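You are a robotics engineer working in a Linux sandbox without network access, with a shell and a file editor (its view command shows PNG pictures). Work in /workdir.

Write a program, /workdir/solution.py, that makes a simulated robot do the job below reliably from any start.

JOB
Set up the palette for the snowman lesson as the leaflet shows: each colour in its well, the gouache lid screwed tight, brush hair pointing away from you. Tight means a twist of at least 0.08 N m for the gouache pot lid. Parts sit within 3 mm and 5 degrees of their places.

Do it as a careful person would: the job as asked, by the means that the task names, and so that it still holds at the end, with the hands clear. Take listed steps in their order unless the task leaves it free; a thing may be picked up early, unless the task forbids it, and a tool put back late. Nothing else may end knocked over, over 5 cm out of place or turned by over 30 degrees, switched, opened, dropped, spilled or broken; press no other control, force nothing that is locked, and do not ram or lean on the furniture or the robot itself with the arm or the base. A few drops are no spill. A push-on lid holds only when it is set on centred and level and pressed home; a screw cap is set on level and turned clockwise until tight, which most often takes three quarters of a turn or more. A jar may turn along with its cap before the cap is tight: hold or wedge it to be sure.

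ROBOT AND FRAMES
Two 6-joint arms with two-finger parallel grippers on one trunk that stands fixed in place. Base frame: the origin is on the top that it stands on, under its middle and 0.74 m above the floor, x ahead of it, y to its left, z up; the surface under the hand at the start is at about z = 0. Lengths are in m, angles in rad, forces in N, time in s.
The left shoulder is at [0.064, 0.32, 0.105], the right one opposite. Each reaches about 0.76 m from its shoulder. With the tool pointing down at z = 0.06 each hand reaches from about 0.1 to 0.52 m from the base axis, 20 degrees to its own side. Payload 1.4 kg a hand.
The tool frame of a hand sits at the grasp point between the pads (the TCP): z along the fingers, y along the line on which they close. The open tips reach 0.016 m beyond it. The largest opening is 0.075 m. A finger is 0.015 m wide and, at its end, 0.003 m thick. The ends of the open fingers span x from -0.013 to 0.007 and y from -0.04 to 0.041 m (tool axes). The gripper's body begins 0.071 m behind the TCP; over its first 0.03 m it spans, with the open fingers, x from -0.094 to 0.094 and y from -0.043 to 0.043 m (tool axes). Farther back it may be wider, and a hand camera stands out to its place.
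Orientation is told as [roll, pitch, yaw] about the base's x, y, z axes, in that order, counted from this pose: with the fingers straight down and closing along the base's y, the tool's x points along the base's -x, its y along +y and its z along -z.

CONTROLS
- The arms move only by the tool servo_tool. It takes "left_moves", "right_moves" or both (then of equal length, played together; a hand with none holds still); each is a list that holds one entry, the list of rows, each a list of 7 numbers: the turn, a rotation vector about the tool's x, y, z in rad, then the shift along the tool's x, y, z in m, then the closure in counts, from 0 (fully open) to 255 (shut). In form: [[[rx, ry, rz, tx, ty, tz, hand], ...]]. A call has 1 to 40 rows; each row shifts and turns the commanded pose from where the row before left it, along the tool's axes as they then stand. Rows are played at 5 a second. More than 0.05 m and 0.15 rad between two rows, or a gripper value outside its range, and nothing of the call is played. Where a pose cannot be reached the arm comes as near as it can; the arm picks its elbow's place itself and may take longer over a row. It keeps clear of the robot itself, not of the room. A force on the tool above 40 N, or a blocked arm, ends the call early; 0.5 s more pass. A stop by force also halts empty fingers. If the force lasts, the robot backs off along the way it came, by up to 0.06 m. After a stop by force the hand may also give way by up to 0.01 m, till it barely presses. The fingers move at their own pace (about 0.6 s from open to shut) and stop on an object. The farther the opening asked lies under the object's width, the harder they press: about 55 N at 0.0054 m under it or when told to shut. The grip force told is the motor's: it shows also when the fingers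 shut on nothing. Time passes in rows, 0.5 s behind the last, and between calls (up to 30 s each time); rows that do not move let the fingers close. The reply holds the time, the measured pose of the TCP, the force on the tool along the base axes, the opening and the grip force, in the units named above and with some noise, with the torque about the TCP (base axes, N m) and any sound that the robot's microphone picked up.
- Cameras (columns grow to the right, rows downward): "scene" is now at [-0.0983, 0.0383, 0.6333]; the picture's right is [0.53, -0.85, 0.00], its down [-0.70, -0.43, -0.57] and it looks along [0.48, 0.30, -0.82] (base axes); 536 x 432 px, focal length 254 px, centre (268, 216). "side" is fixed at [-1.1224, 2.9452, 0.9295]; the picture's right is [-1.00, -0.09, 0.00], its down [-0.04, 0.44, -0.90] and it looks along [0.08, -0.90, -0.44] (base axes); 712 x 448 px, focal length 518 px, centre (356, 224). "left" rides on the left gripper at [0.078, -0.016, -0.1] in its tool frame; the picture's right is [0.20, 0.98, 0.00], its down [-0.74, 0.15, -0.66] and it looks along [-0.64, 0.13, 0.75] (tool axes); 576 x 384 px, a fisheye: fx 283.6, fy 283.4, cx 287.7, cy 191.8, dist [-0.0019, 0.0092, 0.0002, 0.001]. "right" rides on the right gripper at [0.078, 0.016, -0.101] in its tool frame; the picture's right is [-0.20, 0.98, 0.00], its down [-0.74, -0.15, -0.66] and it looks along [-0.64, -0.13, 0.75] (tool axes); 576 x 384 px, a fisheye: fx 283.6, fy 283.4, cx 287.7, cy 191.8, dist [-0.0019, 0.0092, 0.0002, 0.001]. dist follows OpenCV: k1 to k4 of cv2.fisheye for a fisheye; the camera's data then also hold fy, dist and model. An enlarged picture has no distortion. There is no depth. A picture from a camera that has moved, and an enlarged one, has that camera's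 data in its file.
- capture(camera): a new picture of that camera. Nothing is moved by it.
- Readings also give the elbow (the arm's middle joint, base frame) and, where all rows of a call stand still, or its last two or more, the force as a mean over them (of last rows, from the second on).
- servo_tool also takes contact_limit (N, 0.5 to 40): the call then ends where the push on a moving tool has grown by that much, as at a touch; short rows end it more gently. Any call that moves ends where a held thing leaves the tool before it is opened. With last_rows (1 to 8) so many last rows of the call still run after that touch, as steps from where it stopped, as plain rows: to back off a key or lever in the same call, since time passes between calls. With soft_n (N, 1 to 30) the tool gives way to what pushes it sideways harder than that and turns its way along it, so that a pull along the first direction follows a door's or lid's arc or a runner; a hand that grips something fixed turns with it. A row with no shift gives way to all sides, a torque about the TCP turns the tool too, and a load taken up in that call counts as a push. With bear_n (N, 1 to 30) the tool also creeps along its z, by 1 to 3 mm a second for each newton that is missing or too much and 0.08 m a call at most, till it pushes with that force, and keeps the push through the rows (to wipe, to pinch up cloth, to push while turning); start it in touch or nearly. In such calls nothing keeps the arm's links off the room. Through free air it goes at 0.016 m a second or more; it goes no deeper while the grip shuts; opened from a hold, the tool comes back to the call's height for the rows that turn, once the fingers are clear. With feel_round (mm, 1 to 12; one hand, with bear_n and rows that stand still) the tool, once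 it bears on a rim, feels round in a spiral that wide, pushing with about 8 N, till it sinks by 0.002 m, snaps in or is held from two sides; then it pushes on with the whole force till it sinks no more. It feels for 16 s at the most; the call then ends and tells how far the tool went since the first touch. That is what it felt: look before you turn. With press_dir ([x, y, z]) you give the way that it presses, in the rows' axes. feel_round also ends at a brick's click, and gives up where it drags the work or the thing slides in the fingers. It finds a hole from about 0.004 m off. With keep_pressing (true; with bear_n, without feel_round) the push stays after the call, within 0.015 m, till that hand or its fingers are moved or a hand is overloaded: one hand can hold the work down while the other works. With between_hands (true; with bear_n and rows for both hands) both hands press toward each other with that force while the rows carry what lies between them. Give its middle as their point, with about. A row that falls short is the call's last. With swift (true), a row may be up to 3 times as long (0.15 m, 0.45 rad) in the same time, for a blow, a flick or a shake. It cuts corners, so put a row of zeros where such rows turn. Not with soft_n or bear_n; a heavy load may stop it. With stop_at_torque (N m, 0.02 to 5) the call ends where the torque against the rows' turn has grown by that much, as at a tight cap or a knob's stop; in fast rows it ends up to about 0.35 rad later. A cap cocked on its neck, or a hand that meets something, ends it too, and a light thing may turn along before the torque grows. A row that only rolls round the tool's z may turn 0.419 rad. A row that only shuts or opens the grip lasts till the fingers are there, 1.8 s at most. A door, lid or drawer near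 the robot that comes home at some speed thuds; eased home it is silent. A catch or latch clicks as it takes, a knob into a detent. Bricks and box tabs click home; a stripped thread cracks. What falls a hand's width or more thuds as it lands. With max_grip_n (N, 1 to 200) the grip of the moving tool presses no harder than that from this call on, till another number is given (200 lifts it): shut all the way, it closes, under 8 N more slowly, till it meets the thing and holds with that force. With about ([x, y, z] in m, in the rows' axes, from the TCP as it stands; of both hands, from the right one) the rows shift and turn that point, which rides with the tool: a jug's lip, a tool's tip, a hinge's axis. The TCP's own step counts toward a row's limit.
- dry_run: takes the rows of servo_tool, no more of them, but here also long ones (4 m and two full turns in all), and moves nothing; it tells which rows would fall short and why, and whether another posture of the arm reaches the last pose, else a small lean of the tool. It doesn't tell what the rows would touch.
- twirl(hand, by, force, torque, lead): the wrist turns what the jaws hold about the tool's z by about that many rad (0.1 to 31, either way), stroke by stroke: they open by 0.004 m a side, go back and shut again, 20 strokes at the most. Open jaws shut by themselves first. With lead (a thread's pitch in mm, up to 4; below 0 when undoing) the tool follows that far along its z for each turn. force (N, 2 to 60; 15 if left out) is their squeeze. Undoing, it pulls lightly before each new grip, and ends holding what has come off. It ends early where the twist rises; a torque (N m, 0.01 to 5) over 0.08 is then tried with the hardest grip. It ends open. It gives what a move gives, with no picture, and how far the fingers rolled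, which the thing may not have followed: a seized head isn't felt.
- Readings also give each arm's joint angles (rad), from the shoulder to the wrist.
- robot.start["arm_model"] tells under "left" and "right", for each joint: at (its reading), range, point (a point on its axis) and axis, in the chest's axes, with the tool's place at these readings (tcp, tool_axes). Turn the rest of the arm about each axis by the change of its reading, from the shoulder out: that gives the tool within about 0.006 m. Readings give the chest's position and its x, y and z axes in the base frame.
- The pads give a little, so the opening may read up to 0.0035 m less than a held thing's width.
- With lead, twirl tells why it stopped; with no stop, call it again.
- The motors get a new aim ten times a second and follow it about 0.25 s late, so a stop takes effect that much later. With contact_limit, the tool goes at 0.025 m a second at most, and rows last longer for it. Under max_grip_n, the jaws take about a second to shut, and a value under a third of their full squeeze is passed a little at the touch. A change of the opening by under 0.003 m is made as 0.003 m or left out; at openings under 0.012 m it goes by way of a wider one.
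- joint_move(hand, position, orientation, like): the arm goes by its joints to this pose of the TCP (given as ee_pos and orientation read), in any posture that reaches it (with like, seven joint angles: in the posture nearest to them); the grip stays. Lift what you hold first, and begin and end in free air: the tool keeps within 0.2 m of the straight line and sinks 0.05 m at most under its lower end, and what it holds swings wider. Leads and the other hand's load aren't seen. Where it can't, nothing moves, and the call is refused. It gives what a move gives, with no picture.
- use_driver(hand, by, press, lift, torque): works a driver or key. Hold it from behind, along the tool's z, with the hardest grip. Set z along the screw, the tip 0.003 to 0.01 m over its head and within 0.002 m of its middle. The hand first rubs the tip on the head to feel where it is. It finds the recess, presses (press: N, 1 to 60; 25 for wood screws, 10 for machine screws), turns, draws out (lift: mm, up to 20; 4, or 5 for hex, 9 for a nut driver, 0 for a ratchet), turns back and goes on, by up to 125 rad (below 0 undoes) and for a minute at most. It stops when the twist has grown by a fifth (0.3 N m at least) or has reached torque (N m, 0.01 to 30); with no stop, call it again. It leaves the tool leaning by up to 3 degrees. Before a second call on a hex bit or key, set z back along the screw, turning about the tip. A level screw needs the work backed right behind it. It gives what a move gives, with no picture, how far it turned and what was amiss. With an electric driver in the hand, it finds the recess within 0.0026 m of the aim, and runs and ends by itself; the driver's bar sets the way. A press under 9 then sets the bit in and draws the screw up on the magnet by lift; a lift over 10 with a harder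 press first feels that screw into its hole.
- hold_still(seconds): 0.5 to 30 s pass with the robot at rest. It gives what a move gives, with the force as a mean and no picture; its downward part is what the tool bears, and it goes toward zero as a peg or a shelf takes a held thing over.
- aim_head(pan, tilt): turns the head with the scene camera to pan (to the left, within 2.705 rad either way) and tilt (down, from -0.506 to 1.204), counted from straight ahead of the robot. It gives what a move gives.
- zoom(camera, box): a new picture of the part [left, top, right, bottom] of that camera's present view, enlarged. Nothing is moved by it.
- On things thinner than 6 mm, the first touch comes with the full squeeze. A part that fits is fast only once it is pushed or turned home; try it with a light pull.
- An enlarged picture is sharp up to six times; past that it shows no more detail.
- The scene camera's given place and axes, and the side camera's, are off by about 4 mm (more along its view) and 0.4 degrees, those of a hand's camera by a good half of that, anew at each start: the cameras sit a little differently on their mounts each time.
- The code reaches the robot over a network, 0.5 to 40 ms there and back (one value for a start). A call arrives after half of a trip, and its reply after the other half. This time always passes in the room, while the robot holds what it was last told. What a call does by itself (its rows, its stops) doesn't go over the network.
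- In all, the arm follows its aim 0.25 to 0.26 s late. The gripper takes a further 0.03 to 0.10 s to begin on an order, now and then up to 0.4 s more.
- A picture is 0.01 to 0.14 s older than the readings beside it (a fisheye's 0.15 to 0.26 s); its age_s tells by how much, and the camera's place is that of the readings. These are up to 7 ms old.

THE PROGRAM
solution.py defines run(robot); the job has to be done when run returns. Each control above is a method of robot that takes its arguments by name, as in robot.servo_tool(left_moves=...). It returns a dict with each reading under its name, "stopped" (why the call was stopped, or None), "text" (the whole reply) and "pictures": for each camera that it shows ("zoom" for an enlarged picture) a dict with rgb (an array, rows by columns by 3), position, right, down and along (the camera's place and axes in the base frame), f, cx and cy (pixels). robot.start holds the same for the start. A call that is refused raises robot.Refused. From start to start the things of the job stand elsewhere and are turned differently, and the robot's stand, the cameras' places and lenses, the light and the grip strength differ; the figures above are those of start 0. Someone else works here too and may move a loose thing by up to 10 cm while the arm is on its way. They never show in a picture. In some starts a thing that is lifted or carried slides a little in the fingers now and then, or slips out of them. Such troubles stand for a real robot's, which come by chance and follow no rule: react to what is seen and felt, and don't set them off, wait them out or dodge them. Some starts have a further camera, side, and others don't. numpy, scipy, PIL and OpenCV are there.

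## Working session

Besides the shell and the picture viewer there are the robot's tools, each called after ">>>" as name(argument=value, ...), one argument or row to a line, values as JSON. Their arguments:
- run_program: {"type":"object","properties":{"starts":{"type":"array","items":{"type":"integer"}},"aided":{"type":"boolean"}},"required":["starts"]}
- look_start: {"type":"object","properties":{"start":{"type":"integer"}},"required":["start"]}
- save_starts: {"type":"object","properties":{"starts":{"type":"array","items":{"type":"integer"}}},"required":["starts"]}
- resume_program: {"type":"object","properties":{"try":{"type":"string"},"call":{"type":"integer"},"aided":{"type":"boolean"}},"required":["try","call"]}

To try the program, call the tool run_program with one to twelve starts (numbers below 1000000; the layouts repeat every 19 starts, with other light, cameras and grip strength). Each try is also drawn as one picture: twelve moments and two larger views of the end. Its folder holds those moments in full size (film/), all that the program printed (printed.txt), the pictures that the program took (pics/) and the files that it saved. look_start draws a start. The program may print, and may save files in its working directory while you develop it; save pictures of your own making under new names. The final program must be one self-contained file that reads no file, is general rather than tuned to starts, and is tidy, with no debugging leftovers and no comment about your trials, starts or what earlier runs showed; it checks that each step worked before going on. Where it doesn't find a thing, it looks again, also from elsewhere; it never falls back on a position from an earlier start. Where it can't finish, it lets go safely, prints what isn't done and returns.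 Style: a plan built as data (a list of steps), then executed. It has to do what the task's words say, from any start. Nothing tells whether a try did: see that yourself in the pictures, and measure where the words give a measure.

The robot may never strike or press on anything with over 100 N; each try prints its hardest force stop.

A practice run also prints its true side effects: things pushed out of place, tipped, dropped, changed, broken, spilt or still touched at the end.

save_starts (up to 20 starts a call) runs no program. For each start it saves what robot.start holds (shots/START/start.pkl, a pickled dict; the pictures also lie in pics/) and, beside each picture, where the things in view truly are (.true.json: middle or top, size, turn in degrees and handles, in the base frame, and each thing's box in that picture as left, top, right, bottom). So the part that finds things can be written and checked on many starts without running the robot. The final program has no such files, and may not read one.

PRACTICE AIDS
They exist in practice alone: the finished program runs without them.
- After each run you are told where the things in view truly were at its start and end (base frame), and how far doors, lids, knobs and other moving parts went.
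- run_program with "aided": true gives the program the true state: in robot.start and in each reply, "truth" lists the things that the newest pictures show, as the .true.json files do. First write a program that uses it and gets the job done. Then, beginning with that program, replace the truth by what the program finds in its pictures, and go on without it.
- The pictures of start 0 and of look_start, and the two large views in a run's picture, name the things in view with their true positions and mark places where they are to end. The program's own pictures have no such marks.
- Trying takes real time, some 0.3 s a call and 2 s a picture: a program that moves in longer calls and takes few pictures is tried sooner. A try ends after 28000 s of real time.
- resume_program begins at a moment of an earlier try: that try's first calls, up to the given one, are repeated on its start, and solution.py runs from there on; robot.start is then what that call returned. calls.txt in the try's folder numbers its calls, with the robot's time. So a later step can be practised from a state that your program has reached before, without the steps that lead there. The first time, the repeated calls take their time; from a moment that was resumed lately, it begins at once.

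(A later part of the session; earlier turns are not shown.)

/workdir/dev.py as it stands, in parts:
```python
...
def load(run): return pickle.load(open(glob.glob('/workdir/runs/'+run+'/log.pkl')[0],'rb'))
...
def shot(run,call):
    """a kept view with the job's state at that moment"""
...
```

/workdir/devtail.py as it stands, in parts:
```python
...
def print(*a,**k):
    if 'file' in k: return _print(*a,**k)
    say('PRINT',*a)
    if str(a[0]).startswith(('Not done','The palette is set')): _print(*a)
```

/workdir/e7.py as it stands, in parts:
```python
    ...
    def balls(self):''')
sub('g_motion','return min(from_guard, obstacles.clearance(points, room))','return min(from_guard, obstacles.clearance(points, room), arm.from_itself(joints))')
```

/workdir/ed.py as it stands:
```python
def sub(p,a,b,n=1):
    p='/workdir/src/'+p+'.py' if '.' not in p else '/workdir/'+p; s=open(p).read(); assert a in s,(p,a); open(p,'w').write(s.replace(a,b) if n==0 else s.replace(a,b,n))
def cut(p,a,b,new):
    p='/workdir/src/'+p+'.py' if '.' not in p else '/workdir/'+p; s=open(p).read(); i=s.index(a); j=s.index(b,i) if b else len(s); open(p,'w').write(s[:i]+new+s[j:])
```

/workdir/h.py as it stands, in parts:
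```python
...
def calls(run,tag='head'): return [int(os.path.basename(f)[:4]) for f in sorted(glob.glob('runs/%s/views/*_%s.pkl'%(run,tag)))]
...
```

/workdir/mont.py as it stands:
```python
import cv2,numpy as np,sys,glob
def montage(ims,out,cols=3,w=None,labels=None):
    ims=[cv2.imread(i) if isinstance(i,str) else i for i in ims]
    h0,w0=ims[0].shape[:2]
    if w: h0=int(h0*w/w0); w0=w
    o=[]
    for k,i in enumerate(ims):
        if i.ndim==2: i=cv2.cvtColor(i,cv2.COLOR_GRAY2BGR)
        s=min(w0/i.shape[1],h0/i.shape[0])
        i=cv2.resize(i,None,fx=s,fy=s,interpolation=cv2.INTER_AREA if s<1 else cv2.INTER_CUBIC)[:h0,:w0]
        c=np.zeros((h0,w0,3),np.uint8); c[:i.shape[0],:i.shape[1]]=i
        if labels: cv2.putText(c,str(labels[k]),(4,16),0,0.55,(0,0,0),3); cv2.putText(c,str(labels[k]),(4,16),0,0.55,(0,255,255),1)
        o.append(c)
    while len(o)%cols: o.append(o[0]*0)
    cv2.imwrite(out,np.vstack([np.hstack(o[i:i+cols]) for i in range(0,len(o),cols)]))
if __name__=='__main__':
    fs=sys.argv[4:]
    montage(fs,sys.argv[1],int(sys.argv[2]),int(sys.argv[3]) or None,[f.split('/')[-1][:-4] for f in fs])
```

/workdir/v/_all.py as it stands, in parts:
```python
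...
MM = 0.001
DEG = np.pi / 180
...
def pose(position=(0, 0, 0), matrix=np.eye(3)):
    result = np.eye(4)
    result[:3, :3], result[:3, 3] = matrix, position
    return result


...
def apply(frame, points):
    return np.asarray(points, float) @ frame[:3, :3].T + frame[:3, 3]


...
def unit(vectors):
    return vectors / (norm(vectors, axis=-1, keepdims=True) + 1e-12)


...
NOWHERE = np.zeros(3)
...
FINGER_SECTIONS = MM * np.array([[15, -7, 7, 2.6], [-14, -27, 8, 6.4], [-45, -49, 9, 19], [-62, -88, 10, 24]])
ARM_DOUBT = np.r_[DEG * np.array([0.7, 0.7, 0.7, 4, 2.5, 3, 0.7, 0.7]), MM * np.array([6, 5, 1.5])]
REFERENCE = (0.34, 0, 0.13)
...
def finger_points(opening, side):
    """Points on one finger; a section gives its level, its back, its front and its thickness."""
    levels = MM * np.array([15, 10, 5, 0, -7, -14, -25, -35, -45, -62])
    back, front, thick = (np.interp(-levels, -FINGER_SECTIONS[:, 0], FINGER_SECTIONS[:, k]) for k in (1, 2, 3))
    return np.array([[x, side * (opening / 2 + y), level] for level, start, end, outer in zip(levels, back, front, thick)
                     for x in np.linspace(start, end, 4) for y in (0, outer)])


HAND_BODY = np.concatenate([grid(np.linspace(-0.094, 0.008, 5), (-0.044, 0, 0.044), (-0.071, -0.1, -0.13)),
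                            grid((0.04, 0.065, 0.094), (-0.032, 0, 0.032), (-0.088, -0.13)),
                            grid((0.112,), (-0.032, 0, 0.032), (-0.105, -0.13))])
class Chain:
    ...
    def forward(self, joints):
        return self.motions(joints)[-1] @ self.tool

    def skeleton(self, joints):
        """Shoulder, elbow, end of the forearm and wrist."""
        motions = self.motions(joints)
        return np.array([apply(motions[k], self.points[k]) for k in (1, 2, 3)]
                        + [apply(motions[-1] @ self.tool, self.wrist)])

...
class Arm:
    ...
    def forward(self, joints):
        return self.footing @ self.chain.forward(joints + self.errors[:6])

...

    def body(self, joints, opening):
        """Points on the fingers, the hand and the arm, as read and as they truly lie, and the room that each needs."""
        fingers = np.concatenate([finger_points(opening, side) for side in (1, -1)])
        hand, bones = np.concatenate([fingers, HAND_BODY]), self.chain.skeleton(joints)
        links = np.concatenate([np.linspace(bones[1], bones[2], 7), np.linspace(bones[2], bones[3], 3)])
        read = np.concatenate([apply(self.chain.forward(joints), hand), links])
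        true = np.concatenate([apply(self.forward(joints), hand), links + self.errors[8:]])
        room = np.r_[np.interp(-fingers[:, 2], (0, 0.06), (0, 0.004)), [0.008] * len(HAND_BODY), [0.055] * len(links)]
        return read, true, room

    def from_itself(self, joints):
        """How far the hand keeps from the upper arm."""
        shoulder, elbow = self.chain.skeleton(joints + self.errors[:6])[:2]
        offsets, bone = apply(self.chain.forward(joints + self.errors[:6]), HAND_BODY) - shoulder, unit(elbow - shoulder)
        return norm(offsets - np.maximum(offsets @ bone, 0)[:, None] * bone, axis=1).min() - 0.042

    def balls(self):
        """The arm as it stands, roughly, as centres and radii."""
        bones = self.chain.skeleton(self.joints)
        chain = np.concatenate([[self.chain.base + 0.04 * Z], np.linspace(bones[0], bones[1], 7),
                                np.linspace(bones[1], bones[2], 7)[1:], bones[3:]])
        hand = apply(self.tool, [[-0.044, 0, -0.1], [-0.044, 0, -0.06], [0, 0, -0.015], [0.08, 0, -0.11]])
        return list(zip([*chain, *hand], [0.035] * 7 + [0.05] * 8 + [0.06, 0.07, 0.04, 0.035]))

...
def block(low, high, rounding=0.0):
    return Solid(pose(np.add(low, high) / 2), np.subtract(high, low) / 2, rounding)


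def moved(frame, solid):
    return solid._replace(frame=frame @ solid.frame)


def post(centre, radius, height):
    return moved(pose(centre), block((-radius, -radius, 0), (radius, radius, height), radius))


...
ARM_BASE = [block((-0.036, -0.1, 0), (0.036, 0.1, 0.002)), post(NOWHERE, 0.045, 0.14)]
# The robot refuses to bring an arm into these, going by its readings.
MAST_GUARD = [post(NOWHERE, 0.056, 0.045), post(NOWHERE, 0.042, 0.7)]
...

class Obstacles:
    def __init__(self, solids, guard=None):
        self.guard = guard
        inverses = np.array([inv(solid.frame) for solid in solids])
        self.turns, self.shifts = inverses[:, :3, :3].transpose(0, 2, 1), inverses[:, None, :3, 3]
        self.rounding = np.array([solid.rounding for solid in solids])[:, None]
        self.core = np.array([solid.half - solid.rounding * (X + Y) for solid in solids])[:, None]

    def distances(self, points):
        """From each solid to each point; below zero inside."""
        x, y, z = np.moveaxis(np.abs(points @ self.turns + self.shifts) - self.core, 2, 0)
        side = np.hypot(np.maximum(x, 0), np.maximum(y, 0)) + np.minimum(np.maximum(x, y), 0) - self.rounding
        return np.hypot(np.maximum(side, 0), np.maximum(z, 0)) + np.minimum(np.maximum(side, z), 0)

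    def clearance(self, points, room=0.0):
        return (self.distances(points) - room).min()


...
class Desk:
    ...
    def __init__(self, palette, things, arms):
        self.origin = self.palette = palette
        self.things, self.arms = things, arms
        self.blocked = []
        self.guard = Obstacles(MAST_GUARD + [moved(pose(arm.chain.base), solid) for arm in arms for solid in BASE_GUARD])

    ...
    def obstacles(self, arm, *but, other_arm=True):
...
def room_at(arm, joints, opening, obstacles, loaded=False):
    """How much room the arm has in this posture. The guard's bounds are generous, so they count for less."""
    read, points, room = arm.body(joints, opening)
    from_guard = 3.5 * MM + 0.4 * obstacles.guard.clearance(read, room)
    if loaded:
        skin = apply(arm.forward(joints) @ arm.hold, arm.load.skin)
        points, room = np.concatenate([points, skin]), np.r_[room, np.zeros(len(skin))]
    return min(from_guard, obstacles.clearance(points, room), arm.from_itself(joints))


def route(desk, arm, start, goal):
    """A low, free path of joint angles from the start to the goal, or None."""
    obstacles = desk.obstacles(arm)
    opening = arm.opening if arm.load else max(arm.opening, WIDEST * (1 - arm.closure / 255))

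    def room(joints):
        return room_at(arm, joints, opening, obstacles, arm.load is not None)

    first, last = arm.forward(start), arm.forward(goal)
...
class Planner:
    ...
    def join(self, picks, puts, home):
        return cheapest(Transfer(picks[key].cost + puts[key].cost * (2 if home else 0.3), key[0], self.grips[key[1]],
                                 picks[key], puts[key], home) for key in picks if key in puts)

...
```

```bash
cd /workdir && export OMP_NUM_THREADS=1 && cat > t65.py <<'EOF'
from dev import *
import collections
E,F=pickle.load(open('v/guard.pkl','rb')); A=E+F; nE=len(E)
TOOL=np.array([e['tool'] for e in A]); OP=np.array([e['op'] for e in A]); L1=np.array([inv(e['links'][0]) for e in A]); BONES=np.array([e['bones'] for e in A])
def box(P,c,h):
    q=np.abs(P-c)-h; return norm(np.maximum(q,0),axis=-1)+np.minimum(q.max(-1),0)
def cyl(P,c,r,top):
    s=norm(P[...,:2]-c,axis=-1)-r; z=P[...,2]-top; return np.hypot(np.maximum(s,0),np.maximum(z,0))+np.minimum(np.maximum(s,z),0)
def cap(P,a,b,r):
    u=b-a; t=np.clip(((P-a)*u).sum(-1)/(u*u).sum(-1),0,1); return norm(P-a-t[...,None]*u,axis=-1)-r
# hand = spheres (x,y beyond pad or absolute,z,r)
H0=dict(t1=(0,2,12,6),t2=(-10,4,-10,10),t3=(-35,8,-40,12),t4=(-5,10,-40,12),t5=(-75,10,-65,12),t6=(0,12,-62,12))
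B0=dict(b1=(-80,30,-85,15),b2=(0,30,-85,15),b3=(-44,0,-125,35),c1=(80,-16,-105,15))
names=[];p0=[]
for d in(H0,B0):
    for k,v in d.items(): names+=[k+'.'+s for s in 'xyzr']; p0+=v
S0=dict(px=36,py=100,pz=58,postr=40,postz=90,sx=20,sy=15,sz=105,sr=38,ur=33,mr=25,fr=45,fz=40,forer=35)
names+=list(S0); p0=np.array(p0+list(S0.values()),float)
def dist(p):
    p=p*MM; n=len(H0); h=p[:4*n].reshape(n,4); b=p[4*n:4*(n+len(B0))].reshape(-1,4); s=dict(zip(S0,p[4*(n+len(B0)):]))
    pts=[];rad=[];tag=[]
    for sg in(1,-1):
        for k,q in zip(H0,h): pts.append(np.c_[np.full(len(A),q[0]),sg*(OP/2+q[1]),np.full(len(A),q[2])]); rad.append(q[3]); tag.append(k)
        for k,q in zip(B0,b):
            if sg==1 or k[0]=='b': pts.append(np.tile(q[:3]*[1,sg,1],(len(A),1))); rad.append(q[3]); tag.append(k)
    P=np.einsum('nij,knj->kni',TOOL[:,:3,:3],np.array(pts))+TOOL[:,:3,3]; rad=np.array(rad)[:,None]
    Q=np.einsum('nij,knj->kni',L1[:,:3,:3],P)+L1[:,:3,3]
    m=np.array([-.06,-.3])
    D=dict(plate=box(P,np.zeros(3),np.array([s['px'],s['py'],s['pz']])),post=cyl(P,np.zeros(2),s['postr'],s['postz']),
      sh=cap(Q,np.array([s['sx'],s['sy'],s['sz']]),np.array([s['sx'],-s['sy'],s['sz']]),s['sr']),upper=cap(P,BONES[:,0],BONES[:,1],s['ur']),
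      mast=cyl(P,m,s['mr'],1),foot=cyl(P,m,s['fr'],s['fz']))
    D=np.array([d-rad for d in D.values()]); fore=cyl(np.array([BONES[:,1]+t*(BONES[:,2]-BONES[:,1]) for t in np.linspace(0,1,8)]+[BONES[:,3]]),m,s['mr'],1).min(0)-s['forer']
    flat=np.r_[D.reshape(-1,len(A)),fore[None]]; tags=[(t,n) for n in('plate','post','sh','upper','mast','foot') for t in tag]+[('fore','mast')]
    return flat.min(0)*1e3,flat.argmin(0),tags
def res(p):
    d=dist(p)[0]; return np.r_[d[:nE],np.minimum(d[nE:],0),(p-p0)/8]
if __name__=='__main__':
    p=least_squares(res,p0,loss='soft_l1',f_scale=2,max_nfev=30,diff_step=None,x_scale=5).x
    print(' '.join('%s=%.0f'%x for x in zip(names,p))); d,k,tags=dist(p); pickle.dump(p,open('v/gp.pkl','wb'))
    print(np.percentile(d[:nE],[.5,2,10,50,90,98,99.5]).round(1),np.percentile(d[nE:],[1,5,25]).round(1))
    st=collections.defaultdict(list)
    for x,i in zip(d[:nE],k): st[tags[i]].append(x)
    for t,v in sorted(st.items(),key=lambda kv:-len(kv[1]))[:16]: print(t,len(v),np.percentile(v,[2,25,50,75,98]).round(0))
EOF
time python t65.py
```

```text
t1.x=10 t1.y=3 t1.z=9 t1.r=-27 t2.x=-16 t2.y=10 t2.z=8 t2.r=-29 t3.x=-42 t3.y=8 t3.z=-36 t3.r=-19 t4.x=1 t4.y=10 t4.z=-33 t4.r=-22 t5.x=-72 t5.y=9 t5.z=-65 t5.r=-9 t6.x=-6 t6.y=12 t6.z=-64 t6.r=-13 b1.x=-114 b1.y=36 b1.z=-65 b1.r=-25 b2.x=-15 b2.y=-8 b2.z=-78 b2.r=4 b3.x=-67 b3.y=-19 b3.z=-80 b3.r=-2 c1.x=82 c1.y=-20 c1.z=-114 c1.r=-15 px=61 py=131 pz=91 postr=64 postz=90 sx=6 sy=-0 sz=107 sr=82 ur=75 mr=38 fr=75 fz=99 forer=-7
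[-12.7  -9.1  -4.7   0.1   4.2   7.8  15.7] [-7.6 -2.8  2.9]
('c1', 'upper') 710 [-10.  -4.   0.   3.   7.]
('t6', 'upper') 571 [-5. -2.  0.  2.  5.]
('t1', 'plate') 419 [-8. -2.  0.  2.  7.]
('t5', 'upper') 311 [-4. -1.  0.  2.  5.]
('t4', 'upper') 253 [-4. -1.  0.  1.  3.]
('t2', 'plate') 188 [-7. -2.  0.  2.  7.]
('t4', 'plate') 124 [-6. -3.  0.  3.  8.]
('t3', 'upper') 121 [-3. -1.  0.  1.  3.]
('t1', 'foot') 86 [-15.  -3.   1.   3.  15.]
('t3', 'plate') 61 [-7. -2. -1.  2.  7.]
('t6', 'plate') 41 [-6. -2. -0.  4.  9.]
('t5', 'plate') 39 [-9. -3. -1.  2.  6.]
('c1', 'sh') 37 [-5. -0.  1.  3.  7.]
('t2', 'foot') 35 [-10.  -3.  -1.   1.  31.]
('t5', 'mast') 30 [-15.  -4.  -0.   5.  26.]
('t6', 'sh') 28 [-5. -4. -2.  2.  5.]
real	1m8.833s
user	1m1.131s
sys	0m7.188s
```

```bash
cd /workdir && export OMP_NUM_THREADS=1 && cat > t66.py <<'EOF'
from t65 import *
FP={op:np.concatenate([finger_points(op,s) for s in(1,-1)]) for op in(.045,.075)}
LOC=np.array([np.concatenate([FP[o],HAND_BODY]) for o in OP]); nf=len(FP[.045]); nb=45
P=np.einsum('nij,nkj->nki',TOOL[:,:3,:3],LOC)+TOOL[:,None,:3,3]
FORE=np.stack([BONES[:,1]+t*(BONES[:,2]-BONES[:,1]) for t in np.linspace(0,1,7)]+[BONES[:,2]+t*(BONES[:,3]-BONES[:,2]) for t in(.5,1)],1)
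S0=dict(px=45,py=109,pz=66,postr=55,postz=100,ur=48,ut=0,mr=42,fr=56,fz=45,back=4,body=8,cam=-10,far=-10,fore=20)
U=cap(P,BONES[:,None,0],BONES[:,None,1],0); u=unit(BONES[:,1]-BONES[:,0]); TT=np.clip(((P-BONES[:,None,0])*u[:,None]).sum(-1),0,.2)
m=np.array([-.06,-.3]); z=-LOC[0,:nf,2]; far=(LOC[0,nf+nb:,0]>.1)
def dist(p):
    s=dict(zip(S0,p*MM)); room=np.r_[np.interp(z,(0,.06),(0,s['back'])),[s['body']]*nb,np.where(far,s['far'],s['cam'])]
    D=dict(plate=box(P,np.zeros(3),np.array([s['px'],s['py'],s['pz']])),post=cyl(P,np.zeros(2),s['postr'],s['postz']),upper=U-s['ur']-s['ut']*TT/.2,mast=cyl(P,m,s['mr'],1),foot=cyl(P,m,s['fr'],s['fz']))
    out=[];tags=[]
    for n,d in D.items():
        d=d-room
        for g,sl in(('fing',slice(0,nf)),('body',slice(nf,nf+nb)),('cam',slice(nf+nb,None))): out.append(d[:,sl].min(1)); tags.append((g,n))
    out.append(cyl(FORE,m,s['mr'],1).min(1)-s['fore']); tags.append(('fore','mast')); out=np.array(out)*1e3
    return out.min(0),out.argmin(0),tags
p0=np.array(list(S0.values()),float)
def res(p):
    d=dist(p)[0]; return np.r_[d[:nE],np.minimum(d[nE:],0),(p-p0)/5]
if __name__=='__main__':
    p=least_squares(res,p0,loss='soft_l1',f_scale=3,max_nfev=12,x_scale=5).x
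    print(' '.join('%s=%.0f'%x for x in zip(S0,p))); d,k,tags=dist(p)
    print(np.percentile(d[:nE],[.5,2,10,50,90,98,99.5]).round(1),np.percentile(d[nE:],[1,5,25]).round(1))
    st=collections.defaultdict(list)
    for x,i in zip(d[:nE],k): st[tags[i]].append(x)
    for t,v in sorted(st.items(),key=lambda kv:-len(kv[1]))[:16]: print(t,len(v),np.percentile(v,[2,10,50,90,98]).round(0))
    side=np.array([e['side'] for e in E])
    for sd in('left','right'):
        for o in FP: print(sd,o,np.percentile(d[:nE][(side==sd)&(OP[:nE]==o)],[10,50,90]).round(1))
EOF
time python t66.py
```

```text
px=32 py=105 pz=60 postr=43 postz=98 ur=45 ut=-34 mr=17 fr=49 fz=61 back=4 body=-10 cam=-24 far=-10 fore=20
[-21.4 -14.6  -5.3  -0.    6.6  16.9  24.8] [-17.  -10.4   1.9]
('fing', 'upper') 1402 [-6. -4.  0.  5. 12.]
('fing', 'plate') 879 [-7. -4. -0.  5.  9.]
('cam', 'upper') 688 [-22. -13.   0.  10.  20.]
('fing', 'foot') 166 [-10.  -5.  -0.   9.  26.]
('fing', 'mast') 103 [-16. -13.  -3.  15.  34.]
('body', 'upper') 46 [-13. -10.   0.   7.  13.]
('cam', 'mast') 23 [-1.  2. 10. 19. 32.]
('fing', 'post') 7 [-4. -3.  1.  3.  4.]
('body', 'mast') 6 [-4. -3.  0.  9. 13.]
('cam', 'plate') 3 [-4. -4. -2. -1. -1.]
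('cam', 'post') 2 [-13. -12.  -7.  -1.  -0.]
left 0.045 [-5.   0.3  6.7]
left 0.075 [-5.8 -0.2  6.6]
right 0.045 [-4.9 -0.   6.3]
right 0.075 [-5.2  0.   7.1]
real	0m35.908s
user	0m34.579s
sys	0m0.953s
```

```bash
cd /workdir && export OMP_NUM_THREADS=1 && cat > t67.py <<'EOF'
from t65 import *
H0=dict(t1=(5,3,9,11),t2=(-16,8,0,11),t3=(-42,8,-36,21),t4=(1,10,-33,18),t5=(-72,9,-65,31),t6=(-6,12,-64,27))
C0=dict(c1=(82,-20,-114,25),c2=(-44,0,-110,35))
S0=dict(px=25,py=92,pz=52,postr=30,postz=90,mr=20,mt=15,fr=40,fz=50,fore=35,ub=0)
names=[k+'.'+s for d in(H0,C0) for k in d for s in'xyzr']+list(S0); p0=np.array([x for d in(H0,C0) for v in d.values() for x in v]+list(S0.values()),float)
m=np.array([-.06,-.3]); FORE=np.array([BONES[:,1]+t*(BONES[:,2]-BONES[:,1]) for t in np.linspace(0,1,7)]+[BONES[:,3]])
def dist(p):
    p=p*MM; n=len(H0); h=p[:4*n].reshape(n,4); b=p[4*n:4*(n+len(C0))].reshape(-1,4); s=dict(zip(S0,p[4*(n+len(C0)):]))
    pts=[];rad=[];tag=[]
    for sg in(1,-1):
        for k,q in zip(H0,h): pts.append(np.c_[np.full(len(A),q[0]),sg*(OP/2+q[1]),np.full(len(A),q[2])]); rad.append(q[3]); tag.append(k)
    for k,q in zip(C0,b): pts.append(np.tile(q[:3],(len(A),1))); rad.append(q[3]); tag.append(k)
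    P=np.einsum('nij,knj->kni',TOOL[:,:3,:3],np.array(pts))+TOOL[:,:3,3]; rad=np.array(rad)[:,None]
    mast=lambda P:cap(P,np.r_[m,0],np.r_[m[0]-s['mt']*10,m[1],1],s['mr'])
    D=dict(plate=box(P,np.zeros(3),np.array([s['px'],s['py'],s['pz']])),post=cyl(P,np.zeros(2),s['postr'],s['postz']),
      upper=cap(P,BONES[:,0]+s['ub']*unit(BONES[:,0]-BONES[:,1]),BONES[:,1],.035),mast=mast(P),foot=cyl(P,m,s['fr'],s['fz']))
    flat=np.r_[np.array([d-rad for d in D.values()]).reshape(-1,len(A)),(mast(FORE).min(0)-s['fore'])[None]]; tags=[(t,n) for n in D for t in tag]+[('fore','mast')]
    return flat.min(0)*1e3,flat.argmin(0),tags
def res(p):
    d=dist(p)[0]; return np.r_[d[:nE],np.minimum(d[nE:],0),(p-p0)/4]
p=least_squares(res,p0,loss='soft_l1',f_scale=3,max_nfev=25,x_scale=5).x
print(' '.join('%s=%.0f'%x for x in zip(names,p))); d,k,tags=dist(p)
print(np.percentile(d[:nE],[.5,2,10,50,90,98,99.5]).round(1),np.percentile(d[nE:],[1,5,25]).round(1))
st=collections.defaultdict(list)
for x,i in zip(d[:nE],k): st[tags[i]].append(x)
for t,v in sorted(st.items(),key=lambda kv:-len(kv[1]))[:22]: print(t,len(v),np.percentile(v,[2,10,50,90,98]).round(0))
EOF
time python t67.py
```

```text
t1.x=9 t1.y=4 t1.z=9 t1.r=12 t2.x=-16 t2.y=3 t2.z=-2 t2.r=16 t3.x=-41 t3.y=1 t3.z=-44 t3.r=29 t4.x=1 t4.y=9 t4.z=-30 t4.r=18 t5.x=-75 t5.y=5 t5.z=-66 t5.r=35 t6.x=-3 t6.y=15 t6.z=-63 t6.r=24 c1.x=81 c1.y=-20 c1.z=-114 c1.r=25 c2.x=-28 c2.y=2 c2.z=-72 c2.r=57 px=23 py=94 pz=55 postr=29 postz=90 mr=21 mt=21 fr=39 fz=53 fore=35 ub=1
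[-12.9  -8.9  -4.4   0.    4.4   7.7  13.6] [-8.  -1.9  3.3]
('c1', 'upper') 753 [-10.  -7.   1.   5.   7.]
('t6', 'upper') 543 [-5. -3. -0.  3.  5.]
('t1', 'plate') 433 [-8. -4.  0.  5.  8.]
('t5', 'upper') 291 [-4. -2.  0.  3.  5.]
('t4', 'upper') 249 [-4. -3. -0.  2.  4.]
('t2', 'plate') 171 [-7. -4. -0.  5.  8.]
('t3', 'upper') 150 [-4. -2. -0.  2.  4.]
('t4', 'plate') 130 [-5. -4.  0.  6.  8.]
('c2', 'upper') 93 [-6. -4. -0.  4.  6.]
('t5', 'mast') 77 [-16. -11.   1.  12.  26.]
('t3', 'plate') 74 [-6. -3. -0.  4.  6.]
('t1', 'foot') 70 [-14.  -5.  -0.   5.  13.]
('t5', 'plate') 44 [-9. -7. -1.  4.  5.]
('c1', 'mast') 37 [-19. -12.  -2.   3.   6.]
('t2', 'foot') 33 [-6. -3. -0.  3. 10.]
('t6', 'plate') 31 [-6. -2.  2.  5.  6.]
('t4', 'foot') 23 [-3. -2.  1.  6.  8.]
('t2', 'upper') 23 [-4. -2. -0.  2.  3.]
('t6', 'mast') 23 [-13.  -6.   4.  12.  33.]
('t1', 'upper') 19 [-4. -3. -0.  1.  3.]
('c2', 'plate') 15 [-8. -7.  1.  5.  8.]
('t5', 'foot') 9 [-8. -7.  1. 17. 19.]
real	0m28.258s
user	0m25.175s
sys	0m2.832s
```

```bash
cd /workdir && export OMP_NUM_THREADS=1 && cat > e20.py <<'EOF'
from ed import *
sub('d_arm','''ARM_DOUBT = ''','''# The balls (x, y beyond the pad, z, radius) that the robot keeps clear of its own body, going by its readings.
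FINGER_BALLS = MM * np.array([[9, 4, 9, 12], [-16, 3, -2, 16], [-41, 1, -44, 29], [1, 9, -30, 18], [-75, 5, -66, 35],
                              [-3, 15, -63, 24]])
CAMERA_BALL = MM * np.array([81, -20, -114, 28])
ARM_DOUBT = ''')
cut('d_arm','    def body(self, joints, opening):','    def balls(self):','''    def body(self, joints, opening):
        """Points on the fingers, the hand and the arm, and the room that each needs."""
        fingers = np.concatenate([finger_points(opening, side) for side in (1, -1)])
        bones = self.chain.skeleton(joints) + self.errors[8:]
        links = np.concatenate([np.linspace(bones[1], bones[2], 7), np.linspace(bones[2], bones[3], 3)])
        room = np.r_[np.interp(-fingers[:, 2], (0, 0.06), (0, 0.004)), [0.008] * len(HAND_BODY), [0.055] * len(links)]
        return np.concatenate([apply(self.forward(joints), np.concatenate([fingers, HAND_BODY])), links]), room

    def from_upper_arm(self, joints, points):
        """How far these points of the hand keep from the middle of the upper arm."""
        shoulder, elbow = self.chain.skeleton(joints)[:2]
        offsets, bone = apply(self.chain.forward(joints), points) - shoulder, unit(elbow - shoulder)
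        return norm(offsets - np.maximum(offsets @ bone, 0)[:, None] * bone, axis=1)

    def from_guard(self, joints, opening, guard):
        """How far the hand keeps from where the robot would refuse to take it."""
        balls = np.vstack([(FINGER_BALLS + [0, opening / 2, 0, 0]) * [1, side, 1, 1] for side in (1, -1)]
                          + [CAMERA_BALL * [1, self.sign, 1, 1]])
        centres, radii = balls[:, :3], balls[:, 3]
        return min(guard.clearance(apply(self.chain.forward(joints), centres), radii),
                   (self.from_upper_arm(joints, centres) - radii).min() - 0.035)

''')
cut('e_desk','# The robot refuses to bring','\n\nclass Obstacles','''MAST_GUARD = [post(NOWHERE, 0.039, 0.053), post(NOWHERE, 0.015, 0.7)]
BASE_GUARD = block((-0.023, -0.094, 0), (0.023, 0.094, 0.055))
''')
sub('e_desk','[moved(pose(arm.chain.base), solid) for arm in arms for solid in BASE_GUARD])','[moved(pose(arm.chain.base), BASE_GUARD) for arm in arms])')
cut('g_motion','''    """How much room the arm has''','''def route(''','''    """How much room the arm has in this posture. The guard's bounds are known only roughly, so they count for less."""
    points, room = arm.body(joints, opening)
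    if loaded:
        skin = apply(arm.forward(joints) @ arm.hold, arm.load.skin)
        points, room = np.concatenate([points, skin]), np.r_[room, np.zeros(len(skin))]
    return min(obstacles.clearance(points, room), 1.6 * MM + 0.4 * arm.from_guard(joints, opening, obstacles.guard),
               arm.from_upper_arm(joints + arm.errors[:6], HAND_BODY).min() - 0.042)


''')
EOF
python e20.py && cat > t68.py <<'EOF'
from h import *
for run,c,j in(('020_start3',396,[-0.103,-0.579,2.391,1.33,1.487,1.094]),('020_start3',402,[1.065,-0.333,2.494,1.168,1.78,-0.766]),('020_start7',243,[-0.806,-0.452,2.393,1.262,1.422,0.719]),('020_start7',245,[-0.405,-0.562,2.377,1.351,1.299,-1.466]),('020_start15',25,[0.291,-0.457,2.351,1.396,1.894,1.525]),('020_start0',282,[-1.653,-0.29,2.302,1.237,1.538,0.628]),('020_start14',363,[1.658,-0.194,2.255,1.253,1.681,0.75]),('020_start14',409,[0.99,-0.03,2.215,1.307,1.29,0.524]),('020_start14',415,[1.473,-0.476,2.379,1.199,1.595,1.007]),('020_start14',437,[1.831,-0.532,2.403,1.283,1.426,-1.782])):
    cs=[x for x in calls(run,'*') if x<c]; v,job=shot(run,cs[-1]); arm=job.arms[0]; j=np.array(j); log={x[0]:x for x in pickle.load(open('runs/%s/log.pkl'%run,'rb'))}; op=log[c][3]['left_width']
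    O=job.desk.obstacles(arm); P,r=arm.body(j,op); D=O.distances(P)-r; s,k=np.unravel_index(D.argmin(),D.shape); d=arm.from_upper_arm(j+arm.errors[:6],HAND_BODY)
    fing=np.concatenate([finger_points(op,s) for s in(1,-1)])
    print(run,c,'op %.0f guard %.0f'%(op*1e3,arm.from_guard(j,op,job.desk.guard)*1e3),'obst %.0f'%(D.min()*1e3),s,(apply(inv(arm.forward(j)),P[k])*1e3).round(),'upper %.0f'%(d.min()*1e3-42),HAND_BODY[d.argmin()],'fingers-upper %.0f'%(arm.from_upper_arm(j+arm.errors[:6],fing).min()*1e3),(arm.errors[:6]/DEG).round(1),log[c][3]['left_contact_force'])
EOF
python t68.py
```

```text
020_start3 396 op 75 guard 3 obst 7 15 [ 10.  62. -62.] upper 35 [ 0.008  0.044 -0.071] fingers-upper 55 [ 0.1  0.1  0.1 -1.7  0.6  0.2] [-0.8, 0.1, 0.3]
020_start3 402 op 60 guard 2 obst 11 48 [ -7. -30.  15.] upper 21 [ 0.008 -0.044 -0.071] fingers-upper 52 [ 0.1  0.1  0.1 -1.7  0.6  0.2] [0.4, 0.2, -0.3]
020_start7 243 op 75 guard 6 obst 12 15 [ 10.  62. -62.] upper 24 [ 0.008  0.044 -0.071] fingers-upper 44 [ 0.8  0.7 -0.1  1.8  2.4 -1.2] [-0.1, 1.0, 0.9]
020_start7 245 op 75 guard 3 obst 15 15 [ 10. -62. -62.] upper 33 [ 0.008 -0.044 -0.071] fingers-upper 48 [ 0.8  0.7 -0.1  1.8  2.4 -1.2] [0.0, 0.4, 1.3]
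020_start15 25 op 75 guard 2 obst 14 15 [ 10.  62. -62.] upper 38 [ 0.008  0.044 -0.071] fingers-upper 54 [-0.4  0.  -0.  -1.4 -2.1 -2.3] [-0.2, 0.8, 0.2]
020_start0 282 op 41 guard 7 obst 34 45 [-7. 20. 15.] upper 36 [ 0.094  0.032 -0.088] fingers-upper 85 [-0.6  1.1  0.1  0.6 -2.9  1. ] [-0.5, -0.6, 0.4]
020_start14 363 op 63 guard 7 obst 14 13 [ -46.    1. -242.] upper 44 [ 0.094  0.032 -0.088] fingers-upper 86 [-0.2  0.3  0.   1.1 -0.8  1.3] [-0.2, -0.8, -0.3]
020_start14 409 op 75 guard 6 obst 59 14 [-7. 40. 15.] upper 42 [ 0.112  0.032 -0.105] fingers-upper 88 [-0.2  0.3  0.   1.1 -0.8  1.3] [-1.0, 0.5, -0.5]
020_start14 415 op 43 guard 9 obst 16 49 [ 7. 22. 15.] upper 41 [ 0.008  0.044 -0.071] fingers-upper 77 [-0.2  0.3  0.   1.1 -0.8  1.3] [-0.4, 0.0, 0.3]
020_start14 437 op 42 guard 14 obst 12 49 [-7. 21. 15.] upper 40 [-0.043 -0.044 -0.071] fingers-upper 76 [-0.2  0.3  0.   1.1 -0.8  1.3] [1.2, -0.3, 0.4]
```

```bash
cd /workdir && ls && wc -l src/* && cat build.py && cat devtail.py
```

```text
__pycache__
build.py
dev.py
devrun.py
devtail.py
dims.py
dims2.py
e1.py
e10.py
e11.py
e12.py
e13.py
e14.py
e15.py
e16.py
e17.py
e18.py
e19.py
e2.py
e20.py
e3.py
e4.py
e5.py
e6.py
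e7.py
e8.py
e9.py
ed.py
fit.py
h.py
lib.py
mont.py
pics
runs
shots
solution.py
src
start0
t1.py
t10.py
t11.py
t12.py
t13.py
t14.py
t15.py
t16.py
t17.py
t18.py
t19.py
t2.py
t20.py
t21.py
t22.py
t23.py
t24.py
t25.py
t26.py
t27.py
t28.py
t29.py
t3.py
t30.py
t31.py
t32.py
t33.py
t34.py
t35.py
t36.py
t37.py
t38.py
t39.py
t4.py
t40.py
t41.py
t42.py
t43.py
t44.py
t45.py
t46.py
t47.py
t48.py
t49.py
t5.py
t50.py
t51.py
t52.py
t53.py
t54.py
t55.py
t56.py
t57.py
t58.py
t59.py
t6.py
t60.py
t61.py
t62.py
t63.py
t64.py
t65.py
t66.py
t67.py
t68.py
t7.py
t8.py
t9.py
tr.sh
truth.pkl
v
x1.py
x2.py
x3.py
x4.py
x5.py
x6.py
x7.py
   104 src/a_geometry.py
   247 src/b_vision.py
   183 src/c_shapes.py
   300 src/d_arm.py
   150 src/e_desk.py
   215 src/f_finding.py
    67 src/g_motion.py
   235 src/h_grasps.py
   619 src/i_job.py
  2120 total
"""build.py [dev]: writes solution.py"""
import sys,glob
src=''.join(open(f).read() for f in sorted(glob.glob('/workdir/src/*.py')))
if len(sys.argv)>1: src+='\n\n'+open('/workdir/devtail.py').read()+'\n'+(open(sys.argv[1]).read() if sys.argv[1]!='dev' else '')
open('/workdir/solution.py','w').write(src)
compile(src,'solution.py','exec'); print(len(src.splitlines()),'lines')
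# ======== development only
import pickle,time,traceback,sys,os
np.set_printoptions(suppress=True,linewidth=200)
class Dev:
    robot=None; job=None; fits=[]; t0=time.time(); lines=open('trace.txt','w'); shots=0
def say(*a):
    print('[%d %.0fs %.0f]'%(Dev.robot.calls,Dev.robot.clock,time.time()-Dev.t0),*a,file=Dev.lines,flush=True)
class Logged:
    def __init__(s,robot,calls=0):
        s._r=robot; s.start=robot.start; s.Refused=robot.Refused; s.calls=calls; s.clock=0; s.truth={}; s.log=[]; s.see(robot.start)
    def see(s,r):
        s.clock=r.get('clock',s.clock)
        for x in r.get('truth') or []: s.truth[x['name']]=x
    def __getattr__(s,n):
        def f(**k):
            r=getattr(s._r,n)(**k); s.calls+=1; s.see(r)
            s.log.append((s.calls,n,k,{a:b for a,b in r.items() if a not in('pictures','truth')}))
            if r.get('stopped') and 'as much as was asked' not in r['stopped']: say('   STOPPED',r['stopped'])
            t=r.get('text','')
            if 'ound' in t or 'heard' in t: say('   TEXT',[l for l in t.splitlines() if 'ound' in l or 'heard' in l])
            return r
        return f
def six(F): return '(%s | %s)'%(' '.join('%.1f'%(v*1e3) for v in F[:3,3]),' '.join('%.1f'%(v/DEG) for v in rotvec(F)))
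TRUE_NAMES={'round brush':'crimson sable brush','wash brush':'teal wash brush','gouache pot':'square gouache pot','dipper':'steel dipper'}
def true_of(thing):
    return Dev.robot.truth.get(TRUE_NAMES.get(thing.name,thing.name.replace(' pan',' paint pan')))
def true_text(thing):
    x=true_of(thing)
    if not x: return ''
    off=round((Dev.job.desk.origin[1,3]-.285)/.05)*.05
    c=np.array(x.get('centre',x.get('middle',(0,0,0))))-[.35,.285+off,PALETTE_TOP]-middle_of(thing.kind,thing.home)
    return 'TRUE rel home %s yaw %s tilt %s'%((c*1e3).round(1),x.get('yaw'),x.get('tilt'))
def true_err(thing):
    x=true_of(thing)
    if not x: return ''
    off=round((Dev.job.desk.origin[1,3]-.285)/.05)*.05
    return 'ERR %s'%((apply(inv(Dev.job.desk.origin),thing.middle)-(np.array(x['centre'])-[.35,.285+off,PALETTE_TOP]))*1e3).round(1)
_aligned=aligned
def aligned(*a):
    Dev.fit=Dev.last; return _aligned(*a)
def keep(view,tag,**data):
    Dev.shots+=1
    d=dict(view.__dict__); d['image']=None; d['spread']={}; d['rgb']=cv2.imencode('.jpg',view.rgb,[1,97,cv2.IMWRITE_JPEG_SAMPLING_FACTOR,cv2.IMWRITE_JPEG_SAMPLING_FACTOR_444])[1]; d['hidden']=cv2.imencode('.png',view.hidden)[1]
    os.makedirs('views',exist_ok=True)
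    pickle.dump(dict(view=d,state=state(Dev.job),truth=dict(Dev.robot.truth),**data),open('views/%04d_%s.pkl'%(Dev.robot.calls,tag),'wb'))
ARM_KEYS='mishaps errors footing sightings closure hold aim reading opening joints mount_error stated_mount white reply'.split()
def state(job):
    return dict(arms=[{**{k:getattr(a,k) for k in ARM_KEYS if k!='reply'},'load':a.load and a.load.name} for a in job.arms],
        things={n:dict(frame=t.frame,placed=t.placed,doubtful=t.doubtful,refuted=list(t.refuted),missed=list(t.missed)) for n,t in job.things.items()},
        desk=job.desk and (job.desk.origin,job.desk.palette),head_error=job.head_error,white=job.white,calls=Dev.robot.calls)
def restore(job,st):
    for a,d in zip(job.arms,st['arms']): a.__dict__.update(d); a.load=d['load'] and job.things[d['load']]
    for n,d in st['things'].items(): job.things[n].__dict__.update(d)
    job.desk=Desk(st['desk'][0],list(job.things.values()),job.arms); job.desk.palette=st['desk'][1]; job.head_error=st['head_error']; job.white=st['white']
def checkpoint(tag):
    os.makedirs('states',exist_ok=True)
    pickle.dump(state(Dev.job),open('states/%04d.pkl'%Dev.robot.calls,'wb')); say('CHECKPOINT',tag)
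def begin(robot,resume=None):
    """resume: (run folder, call)"""
    Dev.robot=R=Logged(robot)
    if resume:
        base=resume[0]
        R.start=pickle.load(open('/workdir/runs/%s/start.pkl'%base,'rb'))
    pickle.dump(dict(R.start),open('start.pkl','wb'))
    Dev.job=job=Job(R)
    if resume:
        restore(job,pickle.load(open('/workdir/runs/%s/states/%04d.pkl'%resume,'rb')))
        R.calls=resume[1]; job.head=View(R.capture(camera='scene')['pictures']['scene'])
    return job
def finish():
    pickle.dump(Dev.robot.log,open('log.pkl','wb'))
def wrap_method(cls,name,after=None,before=None):
    f=getattr(cls,name)
    def g(s,*a,**k):
        if before: before(s,*a,**k)
        try: r=f(s,*a,**k)
        except Trouble as e:
            if not hasattr(e,'told'): e.told=1; say('TROUBLE in',name,':',e)
            raise
        if after: after(r,s,*a,**k)
        return r
    setattr(cls,name,g)
_refine=refine
def refine(*a,**k):
    f=_refine(*a,**k); Dev.last=f; return f
_best=best_fit
def best_fit(*a):
    f=_best(*a); Dev.last=f; return f
wrap_method(Arm,'look',lambda r,s,*a:keep(r,s.side+('_zoom' if a else '_wide')))
wrap_method(Job,'head_view',lambda r,s,*a:keep(r,'head'))
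wrap_method(Arm,'find_fingers',lambda r,s:say('fingers',s.side,r,'%.2f'%Dev.last.score,six(s.mount_error)))
wrap_method(Arm,'learn',lambda r,s,seen,c,p:say('learn',s.side,(s.errors*np.r_[[1/DEG]*8,[1e3]*3]).round(1),'res',six(inv(p)@s.tool@seen)))
wrap_method(Job,'palette_in',lambda r,s,*a,**k:say('palette %.2f seen %.2f'%(r.score,r.seen),six(inv(s.desk.palette)@r.frame)))
def _ex_before(s,arm,t): Dev.before=t.frame
wrap_method(Job,'examine',lambda r,s,arm,t:say('examine',t.name,'moved',((t.middle-middle_of(t.kind,Dev.before))*1e3).round(1),'%.1f deg'%(gap(t.frame,Dev.before)[1]/DEG),'tilt %.1f'%(tilt_of(t.frame)/DEG),'z %.1f'%(t.frame[2,3]*1e3),'score %.2f'%Dev.fit.score,true_err(t)),_ex_before)
def _il_before(s,arm): Dev.before=arm.hold
wrap_method(Job,'inspect_load',lambda r,s,arm:say('load %.2f/%.2f'%(Dev.last.score,Dev.last.seen),'change (tool axes)',((arm.hold[:3,3]-Dev.before[:3,3])*1e3).round(1),(rotvec(arm.hold@inv(Dev.before))/DEG).round(1),'y %.1f'%(apply(arm.hold,arm.load.kind.pinch)[1]*1e3),'w %.1f'%(arm.opening*1e3),true_text(arm.load)),_il_before)
def _slide(r,s,*frames,**k):
    frame=frames[-1]
    if k.get('speed',.5)>.3: return
    e=s.tool@inv(frame); say('   miss',((s.tool[:3,3]-frame[:3,3])*1e3).round(1),(rotvec(e)/DEG).round(1),'F',s.reply[s.side+'_contact_force'],'STOP' if r else '',true_text(s.load) if s.load else '')
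wrap_method(Arm,'slide',_slide)
def _tr(r,s,*a):
    sl=lambda x:np.arccos(-x.tool[2,2])/DEG
    say('plan',s.thing.name,r and '%s cost %.1f slant %.0f/%.0f open %.0f home %s skew %.0f to %s'%(r.arm.side,r.cost,sl(r.pick),sl(r.put),r.pick.opening*1e3,r.home,gap(r.pick.tool,r.pick.frame@r.grip)[1]/DEG,six(r.put.frame)))
wrap_method(Planner,'next_transfer',_tr)
wrap_method(Job,'pick',lambda _,s,t,r:say('picked',t.name,'w %.1f'%(r.arm.opening*1e3),r.arm.reply[r.arm.side+'_gripper_force']))
wrap_method(Job,'confirm',lambda r,s,arm,t:say('CONFIRMED' if r else 'NOT CONFIRMED',t.name,'%.2f'%Dev.last.score,six(inv(s.desk.palette@t.home)@aligned(t.kind,t.frame,s.desk.palette@t.home)),true_text(t)))
wrap_method(Job,'survey',lambda r,s,*a,**k:say('surveyed; missing',[t.name for t in s.desk.things if t.frame is None],'doubtful',[t.name for t in s.desk.lying() if t.doubtful],'tilted',[(t.name,round(tilt_of(t.frame)/DEG)) for t in s.desk.lying() if tilt_of(t.frame)>.15]))
wrap_method(Job,'check_palette',lambda r,s:say('head palette %.2f'%Dev.last.score,six(s.desk.palette)))
for _n in('travel','rest','insert','line_up','release','calibrate','place','advance','take_aim','carry','find','grasp','stroke'): wrap_method(Job,_n)
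wrap_method(Job,'turn_lid',lambda r,s,arm,a:say('turn_lid %.2f %s'%r,'F',arm.reply[arm.side+'_contact_force'],'M',arm.reply[arm.side+'_moment'],'w %.1f'%(arm.opening*1e3),'tool',six(inv(s.desk.palette@arm.load.home)@arm.tool@arm.hold),true_text(s.things['gouache pot'])))
wrap_method(Job,'unload',None,lambda s,arm:say('UNLOAD',arm.load.name))
wrap_method(Job,'review',lambda r,s:say('REVIEW undone',[t.name for t in s.desk.things if not t.placed]))
def _co(r,s,step):
    say('STEP',step.words,'done' if r else 'FAILED')
    if s.desk and Dev.robot.calls>getattr(Dev,'at',0): checkpoint(step.words); Dev.at=Dev.robot.calls
wrap_method(Job,'carry_out',_co)
_run,_Job=run,Job
def run(robot):
    job=begin(robot,globals().get('RESUME')); Job.__init__=lambda s,r:(s.__dict__.update(job.__dict__),setattr(Dev,'job',s))[1]
    try: _run(job.robot)
    except Exception: say('CRASH',traceback.format_exc()); _print('CRASH',traceback.format_exc().splitlines()[-1])
    say('END'); finish()
_print=print
def print(*a,**k):
    if 'file' in k: return _print(*a,**k)
    say('PRINT',*a)
    if str(a[0]).startswith(('Not done','The palette is set')): _print(*a)
```

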